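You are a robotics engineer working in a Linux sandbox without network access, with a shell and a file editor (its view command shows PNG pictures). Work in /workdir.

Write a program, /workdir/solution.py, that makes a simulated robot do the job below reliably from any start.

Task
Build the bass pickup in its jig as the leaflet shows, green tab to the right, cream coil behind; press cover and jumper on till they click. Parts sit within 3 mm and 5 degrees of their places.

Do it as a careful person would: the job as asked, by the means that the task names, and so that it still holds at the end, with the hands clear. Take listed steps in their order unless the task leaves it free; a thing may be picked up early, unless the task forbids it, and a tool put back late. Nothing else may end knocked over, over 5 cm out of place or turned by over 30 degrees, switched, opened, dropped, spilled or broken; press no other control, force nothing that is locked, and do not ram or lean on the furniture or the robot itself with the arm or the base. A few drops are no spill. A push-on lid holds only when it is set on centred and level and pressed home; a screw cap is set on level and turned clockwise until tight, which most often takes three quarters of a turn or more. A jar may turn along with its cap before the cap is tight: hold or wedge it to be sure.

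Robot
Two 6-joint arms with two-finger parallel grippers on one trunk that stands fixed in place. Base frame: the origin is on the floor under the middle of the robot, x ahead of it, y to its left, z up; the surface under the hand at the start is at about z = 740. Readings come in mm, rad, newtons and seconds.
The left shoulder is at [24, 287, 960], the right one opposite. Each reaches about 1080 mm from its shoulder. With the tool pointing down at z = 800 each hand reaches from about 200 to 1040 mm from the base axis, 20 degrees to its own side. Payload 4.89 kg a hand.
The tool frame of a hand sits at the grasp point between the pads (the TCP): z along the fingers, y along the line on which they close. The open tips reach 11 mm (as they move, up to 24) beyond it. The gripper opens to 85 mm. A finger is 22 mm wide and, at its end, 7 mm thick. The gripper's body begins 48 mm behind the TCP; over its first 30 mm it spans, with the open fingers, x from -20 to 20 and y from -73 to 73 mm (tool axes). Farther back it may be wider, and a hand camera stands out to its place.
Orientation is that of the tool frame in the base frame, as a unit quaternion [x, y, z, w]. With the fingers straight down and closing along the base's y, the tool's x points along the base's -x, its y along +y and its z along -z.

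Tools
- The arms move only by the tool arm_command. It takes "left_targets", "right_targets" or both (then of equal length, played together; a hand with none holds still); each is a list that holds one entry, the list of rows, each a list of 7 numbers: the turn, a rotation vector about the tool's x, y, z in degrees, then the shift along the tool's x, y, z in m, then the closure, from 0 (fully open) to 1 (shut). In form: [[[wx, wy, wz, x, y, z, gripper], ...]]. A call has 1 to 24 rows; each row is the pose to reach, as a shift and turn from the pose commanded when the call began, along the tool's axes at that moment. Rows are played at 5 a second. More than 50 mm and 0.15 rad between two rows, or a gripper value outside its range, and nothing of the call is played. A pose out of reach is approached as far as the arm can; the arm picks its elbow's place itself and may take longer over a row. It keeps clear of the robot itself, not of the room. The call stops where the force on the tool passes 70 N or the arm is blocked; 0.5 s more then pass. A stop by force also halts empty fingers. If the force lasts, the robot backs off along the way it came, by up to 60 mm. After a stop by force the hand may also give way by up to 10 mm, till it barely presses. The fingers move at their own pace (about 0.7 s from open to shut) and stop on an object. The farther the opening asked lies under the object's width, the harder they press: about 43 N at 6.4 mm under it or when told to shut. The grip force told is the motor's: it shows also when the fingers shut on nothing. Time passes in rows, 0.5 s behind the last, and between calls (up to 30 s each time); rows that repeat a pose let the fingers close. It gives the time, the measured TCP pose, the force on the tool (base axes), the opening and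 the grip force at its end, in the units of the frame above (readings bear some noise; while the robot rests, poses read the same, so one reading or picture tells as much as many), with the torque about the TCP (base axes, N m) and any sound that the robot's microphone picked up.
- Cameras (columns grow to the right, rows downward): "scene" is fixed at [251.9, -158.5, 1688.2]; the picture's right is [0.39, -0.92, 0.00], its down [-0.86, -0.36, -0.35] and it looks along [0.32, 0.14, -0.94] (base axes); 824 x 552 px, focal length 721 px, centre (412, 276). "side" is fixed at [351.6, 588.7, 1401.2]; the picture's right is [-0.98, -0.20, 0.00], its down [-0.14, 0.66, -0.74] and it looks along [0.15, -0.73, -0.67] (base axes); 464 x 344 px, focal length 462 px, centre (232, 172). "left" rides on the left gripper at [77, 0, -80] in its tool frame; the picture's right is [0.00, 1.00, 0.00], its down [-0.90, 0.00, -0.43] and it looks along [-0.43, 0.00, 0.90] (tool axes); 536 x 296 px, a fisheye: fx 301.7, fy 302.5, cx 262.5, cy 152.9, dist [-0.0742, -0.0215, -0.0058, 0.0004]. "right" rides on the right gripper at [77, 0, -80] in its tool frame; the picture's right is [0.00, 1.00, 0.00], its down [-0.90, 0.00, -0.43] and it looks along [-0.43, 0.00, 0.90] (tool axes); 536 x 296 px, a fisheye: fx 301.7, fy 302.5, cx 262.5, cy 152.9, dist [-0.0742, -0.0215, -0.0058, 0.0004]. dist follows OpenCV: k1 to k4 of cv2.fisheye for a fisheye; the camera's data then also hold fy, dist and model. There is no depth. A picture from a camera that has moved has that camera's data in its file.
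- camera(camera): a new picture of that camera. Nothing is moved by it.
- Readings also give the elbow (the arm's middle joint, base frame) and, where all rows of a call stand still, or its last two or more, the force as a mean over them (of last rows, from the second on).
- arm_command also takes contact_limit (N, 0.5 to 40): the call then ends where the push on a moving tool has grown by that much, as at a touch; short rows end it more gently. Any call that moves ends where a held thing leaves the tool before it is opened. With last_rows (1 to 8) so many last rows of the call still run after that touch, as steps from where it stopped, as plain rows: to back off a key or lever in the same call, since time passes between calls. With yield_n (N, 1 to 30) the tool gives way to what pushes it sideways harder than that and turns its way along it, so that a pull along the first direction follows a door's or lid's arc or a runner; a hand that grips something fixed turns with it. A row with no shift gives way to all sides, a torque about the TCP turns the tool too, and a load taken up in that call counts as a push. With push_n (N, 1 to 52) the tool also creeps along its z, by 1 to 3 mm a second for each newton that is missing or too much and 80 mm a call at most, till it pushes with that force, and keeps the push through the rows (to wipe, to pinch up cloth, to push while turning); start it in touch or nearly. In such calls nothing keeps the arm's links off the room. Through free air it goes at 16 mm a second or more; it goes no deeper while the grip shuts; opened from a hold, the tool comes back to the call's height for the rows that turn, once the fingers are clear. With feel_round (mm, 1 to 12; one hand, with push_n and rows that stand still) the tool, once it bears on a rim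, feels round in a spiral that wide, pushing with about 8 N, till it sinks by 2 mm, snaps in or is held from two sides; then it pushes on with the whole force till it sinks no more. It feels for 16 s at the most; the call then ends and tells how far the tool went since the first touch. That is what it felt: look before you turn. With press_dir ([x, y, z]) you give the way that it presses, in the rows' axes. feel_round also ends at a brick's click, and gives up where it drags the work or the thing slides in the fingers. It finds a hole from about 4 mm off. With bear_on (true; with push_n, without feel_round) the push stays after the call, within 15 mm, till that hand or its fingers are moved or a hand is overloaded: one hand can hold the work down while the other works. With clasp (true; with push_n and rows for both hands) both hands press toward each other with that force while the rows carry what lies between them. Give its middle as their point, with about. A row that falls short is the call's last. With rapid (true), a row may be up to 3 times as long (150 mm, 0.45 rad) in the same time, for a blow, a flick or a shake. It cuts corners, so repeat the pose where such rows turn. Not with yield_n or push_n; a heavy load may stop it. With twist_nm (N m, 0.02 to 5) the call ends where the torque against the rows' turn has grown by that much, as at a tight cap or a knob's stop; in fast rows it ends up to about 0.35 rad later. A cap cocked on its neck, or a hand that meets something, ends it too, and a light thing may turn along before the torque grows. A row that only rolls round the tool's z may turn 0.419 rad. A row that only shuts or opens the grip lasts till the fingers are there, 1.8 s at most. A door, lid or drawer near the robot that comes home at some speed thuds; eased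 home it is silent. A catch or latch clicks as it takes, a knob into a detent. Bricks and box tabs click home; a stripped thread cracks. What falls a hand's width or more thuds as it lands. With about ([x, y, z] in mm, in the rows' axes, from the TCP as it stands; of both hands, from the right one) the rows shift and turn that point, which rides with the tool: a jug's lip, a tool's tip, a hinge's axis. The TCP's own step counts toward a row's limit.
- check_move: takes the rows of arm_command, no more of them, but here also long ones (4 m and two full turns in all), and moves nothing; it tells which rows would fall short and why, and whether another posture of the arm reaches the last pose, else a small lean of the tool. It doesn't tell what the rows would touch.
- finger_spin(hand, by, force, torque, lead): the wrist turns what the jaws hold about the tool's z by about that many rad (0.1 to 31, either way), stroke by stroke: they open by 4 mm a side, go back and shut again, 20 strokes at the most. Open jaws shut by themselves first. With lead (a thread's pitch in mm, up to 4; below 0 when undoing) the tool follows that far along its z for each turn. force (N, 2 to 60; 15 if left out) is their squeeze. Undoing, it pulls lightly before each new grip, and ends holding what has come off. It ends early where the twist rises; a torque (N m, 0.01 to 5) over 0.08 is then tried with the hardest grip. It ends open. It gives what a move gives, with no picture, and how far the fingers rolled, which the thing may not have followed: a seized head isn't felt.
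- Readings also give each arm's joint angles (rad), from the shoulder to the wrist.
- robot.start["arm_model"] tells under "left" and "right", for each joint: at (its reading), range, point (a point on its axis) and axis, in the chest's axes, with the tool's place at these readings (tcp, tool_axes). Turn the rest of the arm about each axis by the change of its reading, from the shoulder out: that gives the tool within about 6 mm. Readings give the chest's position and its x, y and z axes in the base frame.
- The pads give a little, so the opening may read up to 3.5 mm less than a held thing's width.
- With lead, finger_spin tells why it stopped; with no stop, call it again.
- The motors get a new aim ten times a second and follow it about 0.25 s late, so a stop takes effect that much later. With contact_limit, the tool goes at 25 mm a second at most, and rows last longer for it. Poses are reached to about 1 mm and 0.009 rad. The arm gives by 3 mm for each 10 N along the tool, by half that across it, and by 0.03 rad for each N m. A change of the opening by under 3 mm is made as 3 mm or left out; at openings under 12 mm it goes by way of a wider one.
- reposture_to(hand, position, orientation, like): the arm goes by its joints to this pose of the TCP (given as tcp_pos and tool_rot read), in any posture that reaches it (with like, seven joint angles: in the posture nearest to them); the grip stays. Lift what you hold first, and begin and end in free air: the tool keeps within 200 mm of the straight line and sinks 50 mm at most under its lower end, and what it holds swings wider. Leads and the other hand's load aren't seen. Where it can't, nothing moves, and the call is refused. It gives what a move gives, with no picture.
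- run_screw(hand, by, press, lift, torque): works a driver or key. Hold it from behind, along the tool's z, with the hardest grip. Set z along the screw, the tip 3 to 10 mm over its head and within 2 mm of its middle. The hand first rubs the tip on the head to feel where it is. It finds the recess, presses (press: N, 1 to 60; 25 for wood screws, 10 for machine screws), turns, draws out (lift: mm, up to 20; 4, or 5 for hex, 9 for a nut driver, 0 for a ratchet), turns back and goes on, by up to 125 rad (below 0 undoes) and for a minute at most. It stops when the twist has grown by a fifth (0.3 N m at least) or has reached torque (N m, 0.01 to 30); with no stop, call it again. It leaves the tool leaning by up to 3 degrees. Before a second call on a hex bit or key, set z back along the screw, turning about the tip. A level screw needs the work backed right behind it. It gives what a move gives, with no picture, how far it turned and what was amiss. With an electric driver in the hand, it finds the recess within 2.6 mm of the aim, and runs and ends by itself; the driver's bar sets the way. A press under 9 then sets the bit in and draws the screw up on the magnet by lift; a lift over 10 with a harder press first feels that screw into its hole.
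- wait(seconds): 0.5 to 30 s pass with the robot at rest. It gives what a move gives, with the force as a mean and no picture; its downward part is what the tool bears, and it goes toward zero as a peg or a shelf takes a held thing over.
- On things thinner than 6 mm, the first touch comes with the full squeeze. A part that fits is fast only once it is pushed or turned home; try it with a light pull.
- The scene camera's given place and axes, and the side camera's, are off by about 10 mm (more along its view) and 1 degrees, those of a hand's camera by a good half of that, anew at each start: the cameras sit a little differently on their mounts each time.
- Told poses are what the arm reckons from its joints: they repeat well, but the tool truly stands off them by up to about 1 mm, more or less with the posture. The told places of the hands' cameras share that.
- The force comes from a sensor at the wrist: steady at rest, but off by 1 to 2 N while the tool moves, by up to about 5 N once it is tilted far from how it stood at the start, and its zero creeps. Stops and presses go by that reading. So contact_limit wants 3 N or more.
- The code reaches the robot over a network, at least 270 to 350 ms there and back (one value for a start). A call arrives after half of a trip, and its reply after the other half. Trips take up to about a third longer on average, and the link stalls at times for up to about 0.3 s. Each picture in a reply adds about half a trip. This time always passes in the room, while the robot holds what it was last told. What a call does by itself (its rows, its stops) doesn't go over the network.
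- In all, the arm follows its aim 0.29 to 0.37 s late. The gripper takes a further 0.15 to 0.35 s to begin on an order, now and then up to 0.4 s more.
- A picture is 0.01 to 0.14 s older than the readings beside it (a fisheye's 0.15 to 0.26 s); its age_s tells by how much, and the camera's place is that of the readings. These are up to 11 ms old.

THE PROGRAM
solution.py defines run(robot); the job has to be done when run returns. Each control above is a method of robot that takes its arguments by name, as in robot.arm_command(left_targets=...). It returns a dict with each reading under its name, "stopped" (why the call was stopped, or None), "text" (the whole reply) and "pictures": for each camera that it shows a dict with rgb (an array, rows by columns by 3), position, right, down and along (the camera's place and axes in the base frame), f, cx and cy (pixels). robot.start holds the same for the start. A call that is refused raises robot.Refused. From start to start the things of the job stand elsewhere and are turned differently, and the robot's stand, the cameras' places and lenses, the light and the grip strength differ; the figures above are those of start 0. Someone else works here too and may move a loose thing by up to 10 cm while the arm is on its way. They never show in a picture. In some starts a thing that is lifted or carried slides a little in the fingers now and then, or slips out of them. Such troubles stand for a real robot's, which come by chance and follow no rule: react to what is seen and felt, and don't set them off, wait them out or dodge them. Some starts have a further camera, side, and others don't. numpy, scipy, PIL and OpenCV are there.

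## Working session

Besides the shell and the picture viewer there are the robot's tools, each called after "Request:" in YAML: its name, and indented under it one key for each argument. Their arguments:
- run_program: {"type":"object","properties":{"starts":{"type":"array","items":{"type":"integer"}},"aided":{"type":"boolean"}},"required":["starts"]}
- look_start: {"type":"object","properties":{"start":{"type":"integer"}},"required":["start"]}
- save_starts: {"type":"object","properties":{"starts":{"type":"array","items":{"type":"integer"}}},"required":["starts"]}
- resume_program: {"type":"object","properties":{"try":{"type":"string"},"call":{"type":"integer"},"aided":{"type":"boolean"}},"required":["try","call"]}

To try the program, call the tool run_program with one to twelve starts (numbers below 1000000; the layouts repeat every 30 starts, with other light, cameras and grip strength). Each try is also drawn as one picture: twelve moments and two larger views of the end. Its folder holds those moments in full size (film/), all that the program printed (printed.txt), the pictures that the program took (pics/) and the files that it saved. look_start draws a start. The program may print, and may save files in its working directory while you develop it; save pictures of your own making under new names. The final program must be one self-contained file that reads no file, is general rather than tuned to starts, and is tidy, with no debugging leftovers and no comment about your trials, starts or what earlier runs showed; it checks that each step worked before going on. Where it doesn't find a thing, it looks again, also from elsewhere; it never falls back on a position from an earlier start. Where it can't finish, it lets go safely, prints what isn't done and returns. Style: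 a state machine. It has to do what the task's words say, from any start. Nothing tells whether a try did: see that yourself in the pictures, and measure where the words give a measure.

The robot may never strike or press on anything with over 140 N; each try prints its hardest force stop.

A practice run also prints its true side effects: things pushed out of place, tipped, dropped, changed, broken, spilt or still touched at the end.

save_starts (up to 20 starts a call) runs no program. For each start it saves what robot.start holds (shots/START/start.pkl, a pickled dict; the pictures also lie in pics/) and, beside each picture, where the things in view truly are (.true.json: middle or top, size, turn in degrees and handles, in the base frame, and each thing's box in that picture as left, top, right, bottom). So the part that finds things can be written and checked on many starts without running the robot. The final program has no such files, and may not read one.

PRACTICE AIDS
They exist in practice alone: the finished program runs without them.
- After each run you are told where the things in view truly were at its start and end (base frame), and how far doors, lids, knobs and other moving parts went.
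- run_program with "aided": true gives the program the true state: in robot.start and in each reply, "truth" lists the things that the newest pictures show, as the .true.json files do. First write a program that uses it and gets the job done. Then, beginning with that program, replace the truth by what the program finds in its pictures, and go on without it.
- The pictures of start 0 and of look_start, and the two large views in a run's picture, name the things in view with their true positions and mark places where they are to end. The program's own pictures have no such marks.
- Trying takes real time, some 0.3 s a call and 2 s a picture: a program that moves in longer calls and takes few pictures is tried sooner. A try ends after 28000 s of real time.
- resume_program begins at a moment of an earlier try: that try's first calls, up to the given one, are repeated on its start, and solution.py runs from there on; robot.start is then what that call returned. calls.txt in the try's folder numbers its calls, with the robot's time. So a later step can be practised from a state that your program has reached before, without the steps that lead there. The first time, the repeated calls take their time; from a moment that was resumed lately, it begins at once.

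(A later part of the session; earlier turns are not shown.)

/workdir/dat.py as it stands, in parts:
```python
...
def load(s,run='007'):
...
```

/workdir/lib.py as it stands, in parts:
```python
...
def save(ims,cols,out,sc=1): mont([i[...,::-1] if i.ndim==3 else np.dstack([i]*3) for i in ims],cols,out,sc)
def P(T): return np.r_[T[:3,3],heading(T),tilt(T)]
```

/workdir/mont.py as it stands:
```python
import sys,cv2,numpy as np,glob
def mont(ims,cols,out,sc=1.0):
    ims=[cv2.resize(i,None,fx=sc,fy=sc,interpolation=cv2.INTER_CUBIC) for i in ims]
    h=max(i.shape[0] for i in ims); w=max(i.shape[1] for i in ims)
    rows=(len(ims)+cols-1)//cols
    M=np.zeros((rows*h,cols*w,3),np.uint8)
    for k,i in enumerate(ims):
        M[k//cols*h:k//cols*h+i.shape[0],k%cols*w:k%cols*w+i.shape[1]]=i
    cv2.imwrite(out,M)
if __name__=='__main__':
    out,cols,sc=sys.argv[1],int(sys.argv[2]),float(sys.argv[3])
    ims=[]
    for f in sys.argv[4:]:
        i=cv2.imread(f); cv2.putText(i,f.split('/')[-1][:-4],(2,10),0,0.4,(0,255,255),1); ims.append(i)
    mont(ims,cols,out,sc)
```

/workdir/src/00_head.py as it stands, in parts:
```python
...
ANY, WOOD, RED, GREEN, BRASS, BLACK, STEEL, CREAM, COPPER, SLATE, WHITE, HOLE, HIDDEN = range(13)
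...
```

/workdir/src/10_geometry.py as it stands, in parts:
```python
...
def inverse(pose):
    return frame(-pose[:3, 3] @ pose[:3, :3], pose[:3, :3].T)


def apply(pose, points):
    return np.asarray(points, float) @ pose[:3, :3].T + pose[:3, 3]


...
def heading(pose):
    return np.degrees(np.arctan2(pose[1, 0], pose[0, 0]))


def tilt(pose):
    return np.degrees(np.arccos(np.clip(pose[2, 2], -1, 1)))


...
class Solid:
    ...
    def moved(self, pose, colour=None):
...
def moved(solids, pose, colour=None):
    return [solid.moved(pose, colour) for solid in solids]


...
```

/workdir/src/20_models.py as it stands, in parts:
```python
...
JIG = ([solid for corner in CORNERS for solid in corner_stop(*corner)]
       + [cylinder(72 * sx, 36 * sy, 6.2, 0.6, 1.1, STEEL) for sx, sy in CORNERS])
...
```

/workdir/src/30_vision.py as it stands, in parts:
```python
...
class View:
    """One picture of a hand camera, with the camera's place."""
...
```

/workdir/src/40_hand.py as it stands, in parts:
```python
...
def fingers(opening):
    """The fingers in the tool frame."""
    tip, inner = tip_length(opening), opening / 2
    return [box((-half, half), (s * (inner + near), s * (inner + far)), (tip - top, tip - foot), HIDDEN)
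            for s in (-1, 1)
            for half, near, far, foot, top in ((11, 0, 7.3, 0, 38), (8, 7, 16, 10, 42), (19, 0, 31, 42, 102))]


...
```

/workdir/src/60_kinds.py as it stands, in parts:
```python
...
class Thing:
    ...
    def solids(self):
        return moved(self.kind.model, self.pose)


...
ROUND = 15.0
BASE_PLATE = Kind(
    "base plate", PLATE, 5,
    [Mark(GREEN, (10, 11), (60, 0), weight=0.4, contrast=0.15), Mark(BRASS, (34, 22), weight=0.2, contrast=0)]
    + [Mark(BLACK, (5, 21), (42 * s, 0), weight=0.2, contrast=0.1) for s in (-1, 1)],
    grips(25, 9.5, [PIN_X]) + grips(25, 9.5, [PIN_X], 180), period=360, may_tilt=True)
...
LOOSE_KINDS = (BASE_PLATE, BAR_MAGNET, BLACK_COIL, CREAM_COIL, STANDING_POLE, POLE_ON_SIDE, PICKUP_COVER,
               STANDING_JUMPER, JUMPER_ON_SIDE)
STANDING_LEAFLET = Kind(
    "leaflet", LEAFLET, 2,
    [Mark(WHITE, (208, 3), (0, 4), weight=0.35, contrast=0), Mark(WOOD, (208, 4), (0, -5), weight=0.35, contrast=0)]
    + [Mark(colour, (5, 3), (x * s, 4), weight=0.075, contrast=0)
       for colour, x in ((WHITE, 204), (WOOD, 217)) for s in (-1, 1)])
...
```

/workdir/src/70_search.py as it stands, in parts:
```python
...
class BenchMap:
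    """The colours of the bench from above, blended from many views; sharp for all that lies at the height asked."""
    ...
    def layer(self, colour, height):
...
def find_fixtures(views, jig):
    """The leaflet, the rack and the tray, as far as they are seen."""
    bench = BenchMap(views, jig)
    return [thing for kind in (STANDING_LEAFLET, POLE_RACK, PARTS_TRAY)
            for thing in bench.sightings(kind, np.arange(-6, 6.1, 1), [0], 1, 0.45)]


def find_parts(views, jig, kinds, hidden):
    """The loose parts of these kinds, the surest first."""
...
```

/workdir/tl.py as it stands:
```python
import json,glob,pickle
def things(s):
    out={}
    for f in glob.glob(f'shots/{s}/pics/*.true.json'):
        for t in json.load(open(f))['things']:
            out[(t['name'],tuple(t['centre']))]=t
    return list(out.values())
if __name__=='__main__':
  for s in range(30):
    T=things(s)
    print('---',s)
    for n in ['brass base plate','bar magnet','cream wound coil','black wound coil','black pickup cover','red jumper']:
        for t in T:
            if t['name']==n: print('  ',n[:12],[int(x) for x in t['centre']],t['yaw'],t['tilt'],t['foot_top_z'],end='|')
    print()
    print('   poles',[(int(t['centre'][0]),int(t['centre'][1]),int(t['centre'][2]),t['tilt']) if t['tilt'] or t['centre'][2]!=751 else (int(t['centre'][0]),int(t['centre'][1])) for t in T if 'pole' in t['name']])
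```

Request:
run_program:
  starts: [25,28,19,26,27,17,29,4]
  aided: true

```text
start 25: the program ran to its end; ended at 118 s after 64 calls; force stops 0; side effects: none; picture: runs/010_start25/film.png
truly, at the start (base frame, mm): brass base plate middle [494.0, 148.0, 760.0], turned -87.0 degrees; bar magnet middle [589.0, 142.0, 753.0], turned -88.0 degrees; cream wound coil middle [704.0, -226.0, 746.0], turned -106.0 degrees; black wound coil middle [589.0, -200.0, 746.0], turned 110.0 degrees; steel pole piece middle [708.0, 54.0, 751.0], turned 22.0 degrees; steel pole piece middle [592.0, 66.0, 751.0], turned 176.0 degrees; steel pole piece middle [627.0, 161.0, 755.0], turned -167.0 degrees; steel pole piece middle [722.0, -109.0, 751.0], turned 22.0 degrees; steel pole piece middle [468.0, -274.0, 751.0], turned -58.0 degrees; steel pole piece middle [726.0, 81.0, 751.0], turned 114.0 degrees; steel pole piece middle [630.0, -129.0, 751.0], turned 160.0 degrees; steel pole piece middle [505.0, -142.0, 751.0], turned -115.0 degrees; black pickup cover middle [698.0, 158.0, 750.0], turned -99.0 degrees; red jumper middle [709.0, -65.0, 746.0], turned -96.0 degrees; care kit leaflet middle [774.0, 548.0, 873.0], turned -90.0 degrees; black paste jar middle [611.0, 323.0, 761.0], turned -90.0 degrees
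truly, at the end (base frame, mm): brass base plate middle [494.0, 148.0, 760.0], turned -87.0 degrees; bar magnet middle [589.0, 142.0, 753.0], turned -88.0 degrees; cream wound coil middle [704.0, -226.0, 746.0], turned -106.0 degrees; black wound coil middle [589.0, -200.0, 746.0], turned 110.0 degrees; steel pole piece middle [708.0, 54.0, 751.0], turned 22.0 degrees; steel pole piece middle [592.0, 66.0, 751.0], turned 176.0 degrees; steel pole piece middle [627.0, 161.0, 755.0], turned -167.0 degrees; steel pole piece middle [722.0, -109.0, 751.0], turned 22.0 degrees; steel pole piece middle [468.0, -274.0, 751.0], turned -58.0 degrees; steel pole piece middle [726.0, 81.0, 751.0], turned 114.0 degrees; steel pole piece middle [630.0, -129.0, 751.0], turned 160.0 degrees; steel pole piece middle [505.0, -142.0, 751.0], turned -115.0 degrees; black pickup cover middle [698.0, 158.0, 750.0], turned -99.0 degrees; red jumper middle [709.0, -65.0, 746.0], turned -96.0 degrees; walnut care case middle [447.0, 474.0, 764.0], turned -90.0 degrees; brass bush middle [461.0, -520.0, 757.0], turned -90.0 degrees
touch 754.1977777777778 754.2066666666666 [0.6 1.5 4.1]
left [ 1.35 -1.96 -9.56 -0.23 -0.6  -0.29] [634.95 -39.96 754.2  -89.98   0.01] 0.8742373517611863
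touch 754.3155555555555 754.3244444444445 [-1.  -0.1  4.9]
right [-4.51  0.63 -1.79 -0.36  0.46 -0.42] [635.69 -39.88 754.32 -89.99   0.01] 0.8504889035235802

start 28: the program ran to its end; ended at 117 s after 64 calls; force stops 0; side effects: none; picture: runs/010_start28/film.png
truly, at the start (base frame, mm): brass base plate middle [528.0, -71.0, 752.0], turned 92.0 degrees; bar magnet middle [536.0, 144.0, 753.0], turned -88.0 degrees; cream wound coil middle [709.0, -264.0, 746.0], turned -92.0 degrees; black wound coil middle [610.0, -224.0, 746.0], turned -87.0 degrees; steel pole piece middle [425.0, -78.0, 751.0], turned -171.0 degrees; steel pole piece middle [556.0, 26.0, 751.0], turned 122.0 degrees; steel pole piece middle [584.0, -15.0, 751.0], turned -37.0 degrees; steel pole piece middle [648.0, -214.0, 751.0], turned -107.0 degrees; steel pole piece middle [482.0, -231.0, 751.0], turned 64.0 degrees; steel pole piece middle [638.0, 191.0, 755.0], turned -169.0 degrees; steel pole piece middle [424.0, 162.0, 751.0], turned 123.0 degrees; steel pole piece middle [555.0, -288.0, 751.0], turned -26.0 degrees; black pickup cover middle [695.0, 141.0, 750.0], turned -83.0 degrees; red jumper middle [711.0, 34.0, 746.0], turned 66.0 degrees; white polish bottle middle [499.0, 323.0, 788.0], turned -90.0 degrees; blue wax stick middle [557.0, 317.0, 771.0], turned -90.0 degrees
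truly, at the end (base frame, mm): brass base plate middle [528.0, -71.0, 752.0], turned 92.0 degrees; bar magnet middle [536.0, 144.0, 753.0], turned -88.0 degrees; cream wound coil middle [709.0, -264.0, 746.0], turned -92.0 degrees; black wound coil middle [610.0, -224.0, 746.0], turned -87.0 degrees; steel pole piece middle [425.0, -78.0, 751.0], turned -171.0 degrees; steel pole piece middle [556.0, 26.0, 751.0], turned 122.0 degrees; steel pole piece middle [584.0, -15.0, 751.0], turned -37.0 degrees; steel pole piece middle [648.0, -214.0, 751.0], turned -107.0 degrees; steel pole piece middle [482.0, -231.0, 751.0], turned 64.0 degrees; steel pole piece middle [638.0, 191.0, 755.0], turned -169.0 degrees; steel pole piece middle [424.0, 162.0, 751.0], turned 123.0 degrees; steel pole piece middle [555.0, -288.0, 751.0], turned -26.0 degrees; black pickup cover middle [695.0, 141.0, 750.0], turned -83.0 degrees; red jumper middle [711.0, 34.0, 746.0], turned 66.0 degrees; walnut care case middle [447.0, 474.0, 764.0], turned -90.0 degrees; brass bush middle [461.0, -520.0, 757.0], turned -90.0 degrees
touch 754.1977777777778 754.0977777777779 [-0.7  0.1  3.9]
left [-0.73  1.78 -9.37  0.23 -0.5  -0.1 ] [635.25 -39.94 754.2  -89.92   0.02] 0.8771789979730418
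touch 754.4066666666666 754.4066666666666 [-1.5 -1.2  4.9]
right [-10.73  -5.2   -7.15  -0.34  -0.24   0.43] [635.62 -39.63 754.41 -90.16   0.02] 0.8772262608576162

start 19: the program ran to its end; ended at 119 s after 64 calls; force stops 0; side effects: none; picture: runs/010_start19/film.png
truly, at the start (base frame, mm): brass base plate middle [403.0, -16.0, 763.0], turned 131.0 degrees; bar magnet middle [532.0, 249.0, 753.0], turned -88.0 degrees; cream wound coil middle [655.0, -83.0, 746.0], turned -105.0 degrees; black wound coil middle [593.0, -89.0, 746.0], turned -92.0 degrees; steel pole piece middle [516.0, 132.0, 745.0], turned 97.0 degrees; steel pole piece middle [450.0, -170.0, 751.0], turned -25.0 degrees; steel pole piece middle [523.0, -111.0, 751.0], turned -69.0 degrees; steel pole piece middle [374.0, 267.0, 751.0], turned -165.0 degrees; steel pole piece middle [533.0, 105.0, 751.0], turned -31.0 degrees; steel pole piece middle [528.0, 51.0, 751.0], turned -150.0 degrees; steel pole piece middle [518.0, 177.0, 751.0], turned 77.0 degrees; steel pole piece middle [421.0, -203.0, 751.0], turned 82.0 degrees; black pickup cover middle [636.0, 211.0, 750.0], turned -90.0 degrees; red jumper middle [497.0, -53.0, 746.0], turned -66.0 degrees; tuner plate middle [511.0, -288.0, 746.0], turned -94.0 degrees; blue wax stick middle [507.0, 417.0, 771.0], turned -90.0 degrees
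truly, at the end (base frame, mm): brass base plate middle [403.0, -16.0, 763.0], turned 131.0 degrees; bar magnet middle [532.0, 249.0, 753.0], turned -88.0 degrees; cream wound coil middle [655.0, -83.0, 746.0], turned -105.0 degrees; black wound coil middle [593.0, -89.0, 746.0], turned -92.0 degrees; steel pole piece middle [516.0, 132.0, 745.0], turned 97.0 degrees; steel pole piece middle [450.0, -170.0, 751.0], turned -25.0 degrees; steel pole piece middle [523.0, -111.0, 751.0], turned -69.0 degrees; steel pole piece middle [374.0, 267.0, 751.0], turned -165.0 degrees; steel pole piece middle [533.0, 105.0, 751.0], turned -31.0 degrees; steel pole piece middle [528.0, 51.0, 751.0], turned -150.0 degrees; steel pole piece middle [518.0, 177.0, 751.0], turned 77.0 degrees; steel pole piece middle [421.0, -203.0, 751.0], turned 82.0 degrees; black pickup cover middle [636.0, 211.0, 750.0], turned -90.0 degrees; red jumper middle [497.0, -53.0, 746.0], turned -66.0 degrees; white polish bottle middle [449.0, 423.0, 788.0], turned -90.0 degrees; brass bush middle [411.0, -520.0, 757.0], turned -90.0 degrees
touch 754.2155555555555 754.1066666666667 [ 0.4 -2.   4.2]
left [ 5.28  4.29 -4.52  0.21  0.49  0.46] [585.65  59.79 754.22 -89.95   0.01] 0.8790866563725643
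touch 753.7977777777778 753.7977777777778 [-0.9 -0.6  5.4]
right [-3.21 -0.47 -1.87 -0.47 -0.29  0.16] [584.67  59.71 753.8  -89.87   0.01] 0.8497042704206903

start 26: the program ran to its end; ended at 114 s after 64 calls; force stops 0; side effects: none; picture: runs/010_start26/film.png
truly, at the start (base frame, mm): brass base plate middle [498.0, -83.0, 752.0], turned 127.0 degrees; bar magnet middle [485.0, 192.0, 753.0], turned -90.0 degrees; cream wound coil middle [627.0, -144.0, 746.0], turned 104.0 degrees; black wound coil middle [545.0, -215.0, 746.0], turned -89.0 degrees; steel pole piece middle [373.0, 109.0, 751.0], turned 123.0 degrees; steel pole piece middle [468.0, 105.0, 751.0], turned 4.0 degrees; steel pole piece middle [580.0, 135.0, 751.0], turned -80.0 degrees; steel pole piece middle [386.0, -117.0, 745.0], turned -88.0 degrees; steel pole piece middle [490.0, 46.0, 751.0], turned 143.0 degrees; steel pole piece middle [505.0, 118.0, 751.0], turned -162.0 degrees; steel pole piece middle [626.0, 134.0, 751.0], turned 93.0 degrees; steel pole piece middle [501.0, -195.0, 751.0], turned 94.0 degrees; black pickup cover middle [637.0, 225.0, 750.0], turned 101.0 degrees; red jumper middle [449.0, 0.0, 746.0], turned -94.0 degrees; blue wax stick middle [507.0, 367.0, 771.0], turned -90.0 degrees; white polish bottle middle [449.0, 373.0, 788.0], turned -90.0 degrees
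truly, at the end (base frame, mm): brass base plate middle [498.0, -83.0, 752.0], turned 127.0 degrees; bar magnet middle [485.0, 192.0, 753.0], turned -90.0 degrees; cream wound coil middle [627.0, -144.0, 746.0], turned 104.0 degrees; black wound coil middle [545.0, -215.0, 746.0], turned -89.0 degrees; steel pole piece middle [373.0, 109.0, 751.0], turned 123.0 degrees; steel pole piece middle [468.0, 105.0, 751.0], turned 4.0 degrees; steel pole piece middle [580.0, 135.0, 751.0], turned -80.0 degrees; steel pole piece middle [386.0, -117.0, 745.0], turned -88.0 degrees; steel pole piece middle [490.0, 46.0, 751.0], turned 143.0 degrees; steel pole piece middle [505.0, 118.0, 751.0], turned -162.0 degrees; steel pole piece middle [626.0, 134.0, 751.0], turned 93.0 degrees; steel pole piece middle [501.0, -195.0, 751.0], turned 94.0 degrees; black pickup cover middle [637.0, 225.0, 750.0], turned 101.0 degrees; red jumper middle [449.0, 0.0, 746.0], turned -94.0 degrees; brass bush middle [411.0, -520.0, 757.0], turned -90.0 degrees; brass bush middle [411.0, -470.0, 757.0], turned -90.0 degrees
touch 754.0244444444445 754.0177777777778 [-1.2 -0.2  5. ]
left [ 1.47  5.32 -2.17 -0.45  0.27  0.2 ] [584.86   9.45 754.02 -89.94   0.01] 0.8704872689872128
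touch 753.9177777777778 753.9177777777778 [-0.8 -0.4  4.9]
right [-5.84  3.   -6.28  0.37  0.07  0.13] [585.44   9.96 753.92 -90.03   0.01] 0.8499756065397229

start 27: the program ran to its end; ended at 122 s after 64 calls; force stops 0; side effects: none; picture: runs/010_start27/film.png
truly, at the start (base frame, mm): brass base plate middle [552.0, 194.0, 763.0], turned -89.0 degrees; bar magnet middle [491.0, 196.0, 753.0], turned -90.0 degrees; cream wound coil middle [664.0, -189.0, 746.0], turned -81.0 degrees; black wound coil middle [596.0, -152.0, 746.0], turned -88.0 degrees; steel pole piece middle [570.0, -96.0, 745.0], turned 4.0 degrees; steel pole piece middle [659.0, -112.0, 751.0], turned -62.0 degrees; steel pole piece middle [475.0, -45.0, 751.0], turned -54.0 degrees; steel pole piece middle [506.0, -155.0, 751.0], turned 162.0 degrees; steel pole piece middle [352.0, -103.0, 751.0], turned -154.0 degrees; steel pole piece middle [518.0, -94.0, 751.0], turned 140.0 degrees; steel pole piece middle [379.0, -74.0, 751.0], turned 37.0 degrees; steel pole piece middle [554.0, -120.0, 751.0], turned -61.0 degrees; black pickup cover middle [640.0, 201.0, 750.0], turned -94.0 degrees; red jumper middle [440.0, -214.0, 746.0], turned -63.0 degrees; tuner plate middle [623.0, -342.0, 746.0], turned -85.0 degrees; pickup leaflet middle [796.0, 10.0, 873.0], turned -90.0 degrees
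truly, at the end (base frame, mm): brass base plate middle [552.0, 194.0, 763.0], turned -89.0 degrees; bar magnet middle [491.0, 196.0, 753.0], turned -90.0 degrees; cream wound coil middle [664.0, -189.0, 746.0], turned -81.0 degrees; black wound coil middle [596.0, -152.0, 746.0], turned -88.0 degrees; steel pole piece middle [570.0, -96.0, 745.0], turned 4.0 degrees; steel pole piece middle [659.0, -112.0, 751.0], turned -62.0 degrees; steel pole piece middle [475.0, -45.0, 751.0], turned -54.0 degrees; steel pole piece middle [506.0, -155.0, 751.0], turned 162.0 degrees; steel pole piece middle [352.0, -103.0, 751.0], turned -154.0 degrees; steel pole piece middle [518.0, -94.0, 751.0], turned 140.0 degrees; steel pole piece middle [379.0, -74.0, 751.0], turned 37.0 degrees; steel pole piece middle [554.0, -120.0, 751.0], turned -61.0 degrees; black pickup cover middle [640.0, 201.0, 750.0], turned -94.0 degrees; red jumper middle [440.0, -214.0, 746.0], turned -63.0 degrees; brass bush middle [411.0, -520.0, 757.0], turned -90.0 degrees; brass bush middle [411.0, -470.0, 757.0], turned -90.0 degrees
touch 754.1 754.0 [-0.9  1.   5.1]
left [ 2.38 -2.44 -4.19 -0.51  0.47  0.21] [585.08  10.19 754.1  -90.17   0.03] 0.8677241329917318
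touch 754.4066666666666 754.4066666666666 [-1.5 -1.2  5.7]
right [-0.09  5.77  0.86 -0.58  0.09 -0.  ] [585.04  10.06 754.41 -89.87   0.03] 0.8614019785221124

start 17: the program ran to its end; ended at 116 s after 64 calls; force stops 0; side effects: none; picture: runs/010_start17/film.png
truly, at the start (base frame, mm): brass base plate middle [620.0, 175.0, 759.0], turned 146.0 degrees; bar magnet middle [492.0, 200.0, 753.0], turned -88.0 degrees; cream wound coil middle [643.0, -174.0, 746.0], turned -101.0 degrees; black wound coil middle [498.0, -190.0, 746.0], turned -147.0 degrees; steel pole piece middle [467.0, -106.0, 751.0], turned -171.0 degrees; steel pole piece middle [468.0, 83.0, 751.0], turned 145.0 degrees; steel pole piece middle [370.0, 38.0, 751.0], turned -149.0 degrees; steel pole piece middle [510.0, -5.0, 751.0], turned 89.0 degrees; steel pole piece middle [385.0, 209.0, 751.0], turned -173.0 degrees; steel pole piece middle [483.0, -55.0, 751.0], turned -131.0 degrees; steel pole piece middle [475.0, 55.0, 751.0], turned 141.0 degrees; steel pole piece middle [662.0, -39.0, 751.0], turned -10.0 degrees; black pickup cover middle [717.0, 283.0, 750.0], turned 176.0 degrees; red jumper middle [510.0, -259.0, 746.0], turned 50.0 degrees; black paste jar middle [561.0, 373.0, 761.0], turned -90.0 degrees; blue wax stick middle [507.0, 367.0, 771.0], turned -90.0 degrees
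truly, at the end (base frame, mm): brass base plate middle [620.0, 175.0, 759.0], turned 146.0 degrees; bar magnet middle [492.0, 200.0, 753.0], turned -88.0 degrees; cream wound coil middle [643.0, -174.0, 746.0], turned -101.0 degrees; black wound coil middle [498.0, -190.0, 746.0], turned -147.0 degrees; steel pole piece middle [467.0, -106.0, 751.0], turned -171.0 degrees; steel pole piece middle [468.0, 83.0, 751.0], turned 145.0 degrees; steel pole piece middle [370.0, 38.0, 751.0], turned -149.0 degrees; steel pole piece middle [510.0, -5.0, 751.0], turned 89.0 degrees; steel pole piece middle [385.0, 209.0, 751.0], turned -173.0 degrees; steel pole piece middle [483.0, -55.0, 751.0], turned -131.0 degrees; steel pole piece middle [475.0, 55.0, 751.0], turned 141.0 degrees; steel pole piece middle [662.0, -39.0, 751.0], turned -10.0 degrees; black pickup cover middle [717.0, 283.0, 750.0], turned 176.0 degrees; red jumper middle [510.0, -259.0, 746.0], turned 50.0 degrees; brass bush middle [411.0, -520.0, 757.0], turned -90.0 degrees; brass bush middle [411.0, -470.0, 757.0], turned -90.0 degrees
touch 753.6066666666667 753.5133333333333 [-0.7  0.7  5.1]
left [ 0.78 -0.31 -8.22 -0.35 -0.36  0.05] [584.33  10.03 753.61 -90.     0.01] 0.8722529598269545
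touch 754.3133333333333 754.3133333333333 [-1.6  0.3  5. ]
right [-1.72 -1.87  3.18 -0.53  0.39  0.41] [584.33   9.66 754.31 -89.84   0.03] 0.8720486111075284

start 29: the program ran to its end; ended at 114 s after 64 calls; force stops 0; side effects: none; picture: runs/010_start29/film.png
truly, at the start (base frame, mm): brass base plate middle [555.0, 348.0, 760.0], turned 91.0 degrees; bar magnet middle [486.0, 295.0, 753.0], turned -97.0 degrees; cream wound coil middle [623.0, -110.0, 746.0], turned -98.0 degrees; black wound coil middle [472.0, -65.0, 746.0], turned -121.0 degrees; steel pole piece middle [569.0, 222.0, 751.0], turned -131.0 degrees; steel pole piece middle [553.0, -78.0, 751.0], turned 104.0 degrees; steel pole piece middle [486.0, 89.0, 751.0], turned -144.0 degrees; steel pole piece middle [447.0, 76.0, 751.0], turned 107.0 degrees; steel pole piece middle [391.0, 182.0, 751.0], turned 87.0 degrees; steel pole piece middle [504.0, -164.0, 751.0], turned -154.0 degrees; steel pole piece middle [664.0, 106.0, 751.0], turned -161.0 degrees; steel pole piece middle [443.0, 196.0, 751.0], turned 155.0 degrees; black pickup cover middle [644.0, 272.0, 750.0], turned -91.0 degrees; red jumper middle [553.0, -3.0, 746.0], turned 129.0 degrees; blue wax stick middle [507.0, 467.0, 771.0], turned -90.0 degrees; white polish bottle middle [449.0, 473.0, 788.0], turned -90.0 degrees
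truly, at the end (base frame, mm): brass base plate middle [555.0, 348.0, 760.0], turned 91.0 degrees; bar magnet middle [486.0, 295.0, 753.0], turned -97.0 degrees; cream wound coil middle [623.0, -110.0, 746.0], turned -98.0 degrees; black wound coil middle [472.0, -65.0, 746.0], turned -121.0 degrees; steel pole piece middle [569.0, 222.0, 751.0], turned -131.0 degrees; steel pole piece middle [553.0, -78.0, 751.0], turned 104.0 degrees; steel pole piece middle [486.0, 89.0, 751.0], turned -144.0 degrees; steel pole piece middle [447.0, 76.0, 751.0], turned 107.0 degrees; steel pole piece middle [391.0, 182.0, 751.0], turned 87.0 degrees; steel pole piece middle [504.0, -164.0, 751.0], turned -154.0 degrees; steel pole piece middle [664.0, 106.0, 751.0], turned -161.0 degrees; steel pole piece middle [443.0, 196.0, 751.0], turned 155.0 degrees; black pickup cover middle [644.0, 272.0, 750.0], turned -91.0 degrees; red jumper middle [553.0, -3.0, 746.0], turned 129.0 degrees; white polish bottle middle [449.0, 473.0, 788.0], turned -90.0 degrees; brass slide middle [387.0, 467.0, 769.0], turned -90.0 degrees
touch 754.0155555555556 754.0155555555556 [-1.6  0.6  5.2]
left [ -6.96  -1.39 -10.89  -0.54   0.6    0.34] [584.73 110.15 754.02 -90.02   0.03] 0.8808601098735859
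touch 754.1266666666667 754.0155555555556 [-1.  -0.5  4.6]
right [-0.18 -1.29 -1.09  0.48  0.45 -0.55] [585.2  109.76 754.13 -89.75   0.01] 0.8665139486664928

start 4: the program ran to its end; ended at 122 s after 64 calls; force stops 0; side effects: none; picture: runs/010_start4/film.png
truly, at the start (base frame, mm): brass base plate middle [507.0, 31.0, 759.0], turned -83.0 degrees; bar magnet middle [553.0, 249.0, 753.0], turned -100.0 degrees; cream wound coil middle [681.0, -97.0, 746.0], turned 103.0 degrees; black wound coil middle [574.0, -146.0, 746.0], turned -91.0 degrees; steel pole piece middle [539.0, 174.0, 751.0], turned -125.0 degrees; steel pole piece middle [528.0, -158.0, 751.0], turned 106.0 degrees; steel pole piece middle [702.0, 312.0, 751.0], turned 122.0 degrees; steel pole piece middle [410.0, -75.0, 751.0], turned 176.0 degrees; steel pole piece middle [618.0, -34.0, 751.0], turned -130.0 degrees; steel pole piece middle [571.0, 171.0, 751.0], turned -155.0 degrees; steel pole piece middle [724.0, 84.0, 751.0], turned 109.0 degrees; steel pole piece middle [597.0, -73.0, 751.0], turned -39.0 degrees; black pickup cover middle [703.0, 240.0, 750.0], turned -91.0 degrees; red jumper middle [510.0, -76.0, 746.0], turned -33.0 degrees; white polish bottle middle [499.0, 423.0, 788.0], turned -90.0 degrees; blue wax stick middle [557.0, 417.0, 771.0], turned -90.0 degrees
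truly, at the end (base frame, mm): brass base plate middle [507.0, 31.0, 759.0], turned -83.0 degrees; bar magnet middle [553.0, 249.0, 753.0], turned -100.0 degrees; cream wound coil middle [681.0, -97.0, 746.0], turned 103.0 degrees; black wound coil middle [574.0, -146.0, 746.0], turned -91.0 degrees; steel pole piece middle [539.0, 174.0, 751.0], turned -125.0 degrees; steel pole piece middle [528.0, -158.0, 751.0], turned 106.0 degrees; steel pole piece middle [702.0, 312.0, 751.0], turned 122.0 degrees; steel pole piece middle [410.0, -75.0, 751.0], turned 176.0 degrees; steel pole piece middle [618.0, -34.0, 751.0], turned -130.0 degrees; steel pole piece middle [571.0, 171.0, 751.0], turned -155.0 degrees; steel pole piece middle [724.0, 84.0, 751.0], turned 109.0 degrees; steel pole piece middle [597.0, -73.0, 751.0], turned -39.0 degrees; black pickup cover middle [703.0, 240.0, 750.0], turned -91.0 degrees; red jumper middle [510.0, -76.0, 746.0], turned -33.0 degrees; brass slide middle [437.0, 417.0, 769.0], turned -90.0 degrees; amber oil bottle middle [301.0, 417.0, 779.0], turned -90.0 degrees
touch 754.6244444444445 754.6244444444445 [-1.4  0.9  5. ]
left [-4.53  5.66  0.3  -0.09  0.04 -0.85] [635.47  60.63 754.62 -89.98   0.04] 0.8657388304637198
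touch 754.2177777777778 754.1177777777779 [-1.4 -0.7  4.6]
right [ 2.8  -2.61 -1.42  0.15 -0.26 -0.04] [635.06  60.8  754.22 -90.11   0.03] 0.8635998329670344
```

```bash
cd /workdir && cat > logs.py <<'EOF'
from lib import *
from tl import things
NAME={'base plate':'brass base plate','bar magnet':'bar magnet','black coil':'black wound coil','cream coil':'cream wound coil','pole piece':'steel pole piece','lying pole piece':'steel pole piece','cover':'black pickup cover','jumper':'red jumper','lying jumper':'red jumper'}
def loadlog(f): return pickle.load(open(f'{f}/log.pkl','rb'))
def mk(o):
    p=dict(o['pic']); p['rgb']=cv2.imdecode(p['rgb'],1)
    v=View(p,o['mount']); v.tool=o['tool']; v.fingers=moved(fingers(o['opening']),v.tool); v.raw=p['rgb']; return v
def judge(th,T):
    best=None
    for t in T:
        if t['name']!=NAME[th.kind.name] or (t['tilt']==90)!=('lying' in th.kind.name): continue
        c=apply(th.pose,(10,0,12.5)) if th.kind is BASE_PLATE else apply(th.pose,(0,0,(t['foot_top_z'][1]-t['foot_top_z'][0])/2))
        d=c-t['centre']; a=(heading(th.pose)-t['yaw']+th.kind.period/2)%th.kind.period-th.kind.period/2
        if th.kind.period==ROUND: a=0
        if np.linalg.norm(d[:2])<4: best=np.r_[d,a,tilt(th.pose)-t['tilt']%90]
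    return best
EOF
cat > t12.py <<'EOF'
from logs import *
for f in sys.argv[1:]:
    s=int(f.split('start')[1]); L=loadlog(f); S=[o for o in L if 'survey' in o['tags'] or 'scan' in o['tags']][:12]; V=[mk(o) for o in S]; J=S[0]['jig']
    t0=time.time(); F=find_fixtures(V,J)
    print('==',s,[(t.kind.name,*P(inverse(J)@t.pose)[[0,1,3]].round().astype(int).tolist(),round(float(t.quality),2)) for t in F],round(time.time()-t0))
    hidden=[x for t in F if t.kind is STANDING_LEAFLET for x in t.solids()]+moved(JIG,J)
    R=find_parts(V,J,LOOSE_KINDS,hidden); T=things(s%30)
    for k in LOOSE_KINDS:
        good=[(t,e) for t in R if t.kind is k and (e:=judge(t,T)) is not None]; bad=sorted([t for t in R if t.kind is k and judge(t,T) is None],key=lambda t:-t.quality)[:2]
        n=len([t for t in T if t['name']==NAME[k.name] and (t['tilt']==90)==('lying' in k.name)])
        print(f'{k.name[:10]:10} {len(good)}/{n}',*([f'{min(t.score for t,e in good):.2f} {min(t.quality for t,e in good):.2f}',np.abs([e for t,e in good]).max(0).round(1)] if good else []),'|',*[f'{t.score:.2f} {t.quality:.2f} {(inverse(J)@t.pose)[:3,3].round().astype(int)}' for t in bad])
    print(round(time.time()-t0))
EOF
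python t12.py runs/010_start{25,28,19,27}
```

```text
== 25 [('leaflet', 0, 117, 0, 0.95), ('rack', 0, -164, 0, 0.45), ('tray', -186, -52, 0, 0.98)] 2
base plate 1/1 0.75 0.72 [0.3 0.  1.8 0.3 0.5] | 0.52 0.22 [-136 -197   -1] 0.47 0.16 [-149  -80  -10]
bar magnet 1/1 0.55 0.56 [0.4 0.6 0.5 0.  0. ] | 0.50 0.49 [-203   84    0] 0.53 0.40 [-194   44    4]
black coil 1/1 0.69 0.80 [1.2 0.5 0.2 0.2 0. ] | 0.50 0.13 [-209 -246    0] 0.51 0.12 [ 275 -239   -3]
cream coil 1/1 0.78 0.68 [1.3 0.5 0.1 0.3 0. ] | 0.46 0.21 [158  79 -14] 0.45 0.20 [213  63 -14]
pole piece 8/8 0.73 0.70 [1.7 0.8 0.  0.  0. ] | 0.40 0.49 [-155 -156  -14] 0.48 0.32 [323 -93 -10]
lying pole 0/0 | 0.35 0.40 [-295  186  -20] 0.38 0.39 [-206   -2    5]
cover      1/1 0.83 0.82 [0.3 0.3 0.1 0.1 0. ] | 0.42 0.32 [-161   58  -14] 0.41 0.07 [ 274 -236   -3]
jumper     0/0 | 0.32 0.73 [ 25  75 -14] 0.38 0.72 [ 25  75 -14]
lying jump 3/1 0.38 0.59 [ 1.1  0.4  4.  84.7  0. ] |
14
== 28 [('leaflet', 9, 120, 0, 0.95), ('rack', 0, -163, 0, 0.5), ('tray', -186, -52, 0, 0.97)] 2
base plate 1/1 0.70 0.83 [0.8 0.5 0.6 0.2 0. ] | 0.36 0.12 [ 34 -81 -14] 0.36 0.12 [  27 -147  -13]
bar magnet 0/1 | 0.50 0.47 [-191   78    0] 0.50 0.44 [-174   42    7]
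black coil 1/1 0.64 0.81 [1.3 0.3 0.1 0.1 0. ] | 0.50 0.27 [-187  -99  -21] 0.50 0.12 [-211 -246   -3]
cream coil 1/1 0.75 0.71 [1.4 0.2 0.3 0.  0. ] | 0.44 0.23 [195  76 -14] 0.43 0.23 [253  74 -14]
pole piece 8/8 0.78 0.89 [1.8 1.3 3.7 0.  0. ] | 0.34 0.52 [-243 -256    0] 0.52 0.52 [321 -96  -6]
lying pole 0/0 | 0.37 0.41 [-225    0    5] 0.35 0.40 [-281 -255   -3]
cover      1/1 0.81 0.79 [0.3 0.2 0.3 0.4 0. ] | 0.44 0.07 [ 271 -246   -3] 0.41 0.07 [ 295 -271   -3]
jumper     0/0 | 0.41 0.70 [-74  76 -14] 0.77 0.61 [-74  77 -14]
lying jump 3/1 0.34 0.39 [ 1.1  3.6  0.  89.9  0. ] |
13
== 19 [('leaflet', -6, 114, 1, 0.95), ('tray', -186, -53, 0, 0.97)] 2
base plate 1/1 0.71 0.79 [0.8 1.4 0.7 0.  0. ] | 0.48 0.29 [  86 -263   -4] 0.46 0.17 [  -5 -255   -2]
bar magnet 1/1 0.55 0.52 [0.3 0.5 0.6 0.1 0. ] | 0.47 0.46 [-160   70    0] 0.49 0.42 [-159   30   10]
black coil 1/1 0.68 0.75 [0.2 0.6 0.  0.  0. ] | 0.51 0.15 [ 210 -240    0] 0.51 0.13 [ 237 -240    0]
cream coil 1/1 0.80 0.70 [0.7 0.4 0.1 0.4 0. ] | 0.49 0.43 [162  65 -14] 0.45 0.21 [116  77 -14]
pole piece 7/7 0.82 0.72 [1.1 0.9 0.  0.  0. ] | 0.42 0.72 [-243 -246    0] 0.45 0.43 [ 128 -159  -10]
lying pole 1/1 0.86 0.67 [ 0.4  1.   1.5 89.7  0. ] | 0.42 0.39 [-278 -251    0] 0.43 0.38 [ 125 -154   -3]
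cover      1/1 0.82 0.87 [0.8 0.1 0.2 0.5 0. ] | 0.44 0.09 [ 272 -241    0] 0.42 0.07 [ 297 -269    0]
jumper     0/0 | 0.79 0.77 [114 -89 -14] 0.31 0.72 [113 -89 -14]
lying jump 2/1 0.33 0.76 [0.1 0.6 0.  0.4 0. ] |
13
== 27 [('leaflet', 0, 115, 0, 0.96), ('rack', 0, -163, 0, 0.51)] 2
base plate 1/1 0.76 0.80 [0.3 0.1 0.9 0.2 0. ] | 0.50 0.13 [-152   24    3] 0.48 0.12 [-182  -68  -12]
bar magnet 1/1 0.53 0.54 [0.2 0.6 0.4 0.  0. ] | 0.47 0.44 [-182   73    0] 0.50 0.40 [-199   37    3]
black coil 1/1 0.64 0.73 [0.5 0.4 0.1 0.1 0. ] | 0.53 0.14 [ 275 -241  -10] 0.52 0.13 [-208 -242    2]
cream coil 1/1 0.76 0.74 [0.7 0.  0.1 0.1 0. ] | 0.44 0.45 [180  77 -14] 0.46 0.24 [227  85 -14]
pole piece 7/7 0.59 0.56 [0.8 0.8 0.1 0.  0. ] | 0.41 0.65 [104 -17 -18] 0.41 0.61 [-234  -51  -10]
lying pole 1/1 0.81 0.60 [ 0.6  0.6  1.4 82.8  0. ] | 0.41 0.47 [ 106 -233    0] 0.37 0.44 [178   5  -7]
cover      1/1 0.80 0.80 [0.4 0.1 0.2 0.  0. ] | 0.40 0.32 [-153   52  -14] 0.43 0.11 [ 271 -237    3]
jumper     0/0 | 0.85 0.65 [ 225 -145  -16] 0.37 0.61 [ 225 -144  -14]
lying jump 2/1 0.38 0.70 [0.1 0.6 0.1 1.1 0. ] |
13
```

```bash
cd /workdir && cat > t13.py <<'EOF'
from logs import *
f=sys.argv[1]; L=loadlog(f); S=[o for o in L if 'survey' in o['tags'] or 'scan' in o['tags']][:12]; V=[mk(o) for o in S]; J=S[0]['jig']
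F=find_fixtures(V,J); hidden=[x for t in F if t.kind is STANDING_LEAFLET for x in t.solids()]+moved(JIG,J)
B=BenchMap(V,J,hidden)
g=lambda c,h:(255*B.layer(c,h)[::-1]).clip(0,255).astype(np.uint8)
save([g(BLACK,16),g(STEEL,22),g(WOOD,11),g(SLATE,4),g(CREAM,12),cv2.resize(V[11].raw,(440,243))],3,'v/a.png',1.1)
EOF
python t13.py runs/010_start27
```

```text
(no output)
```

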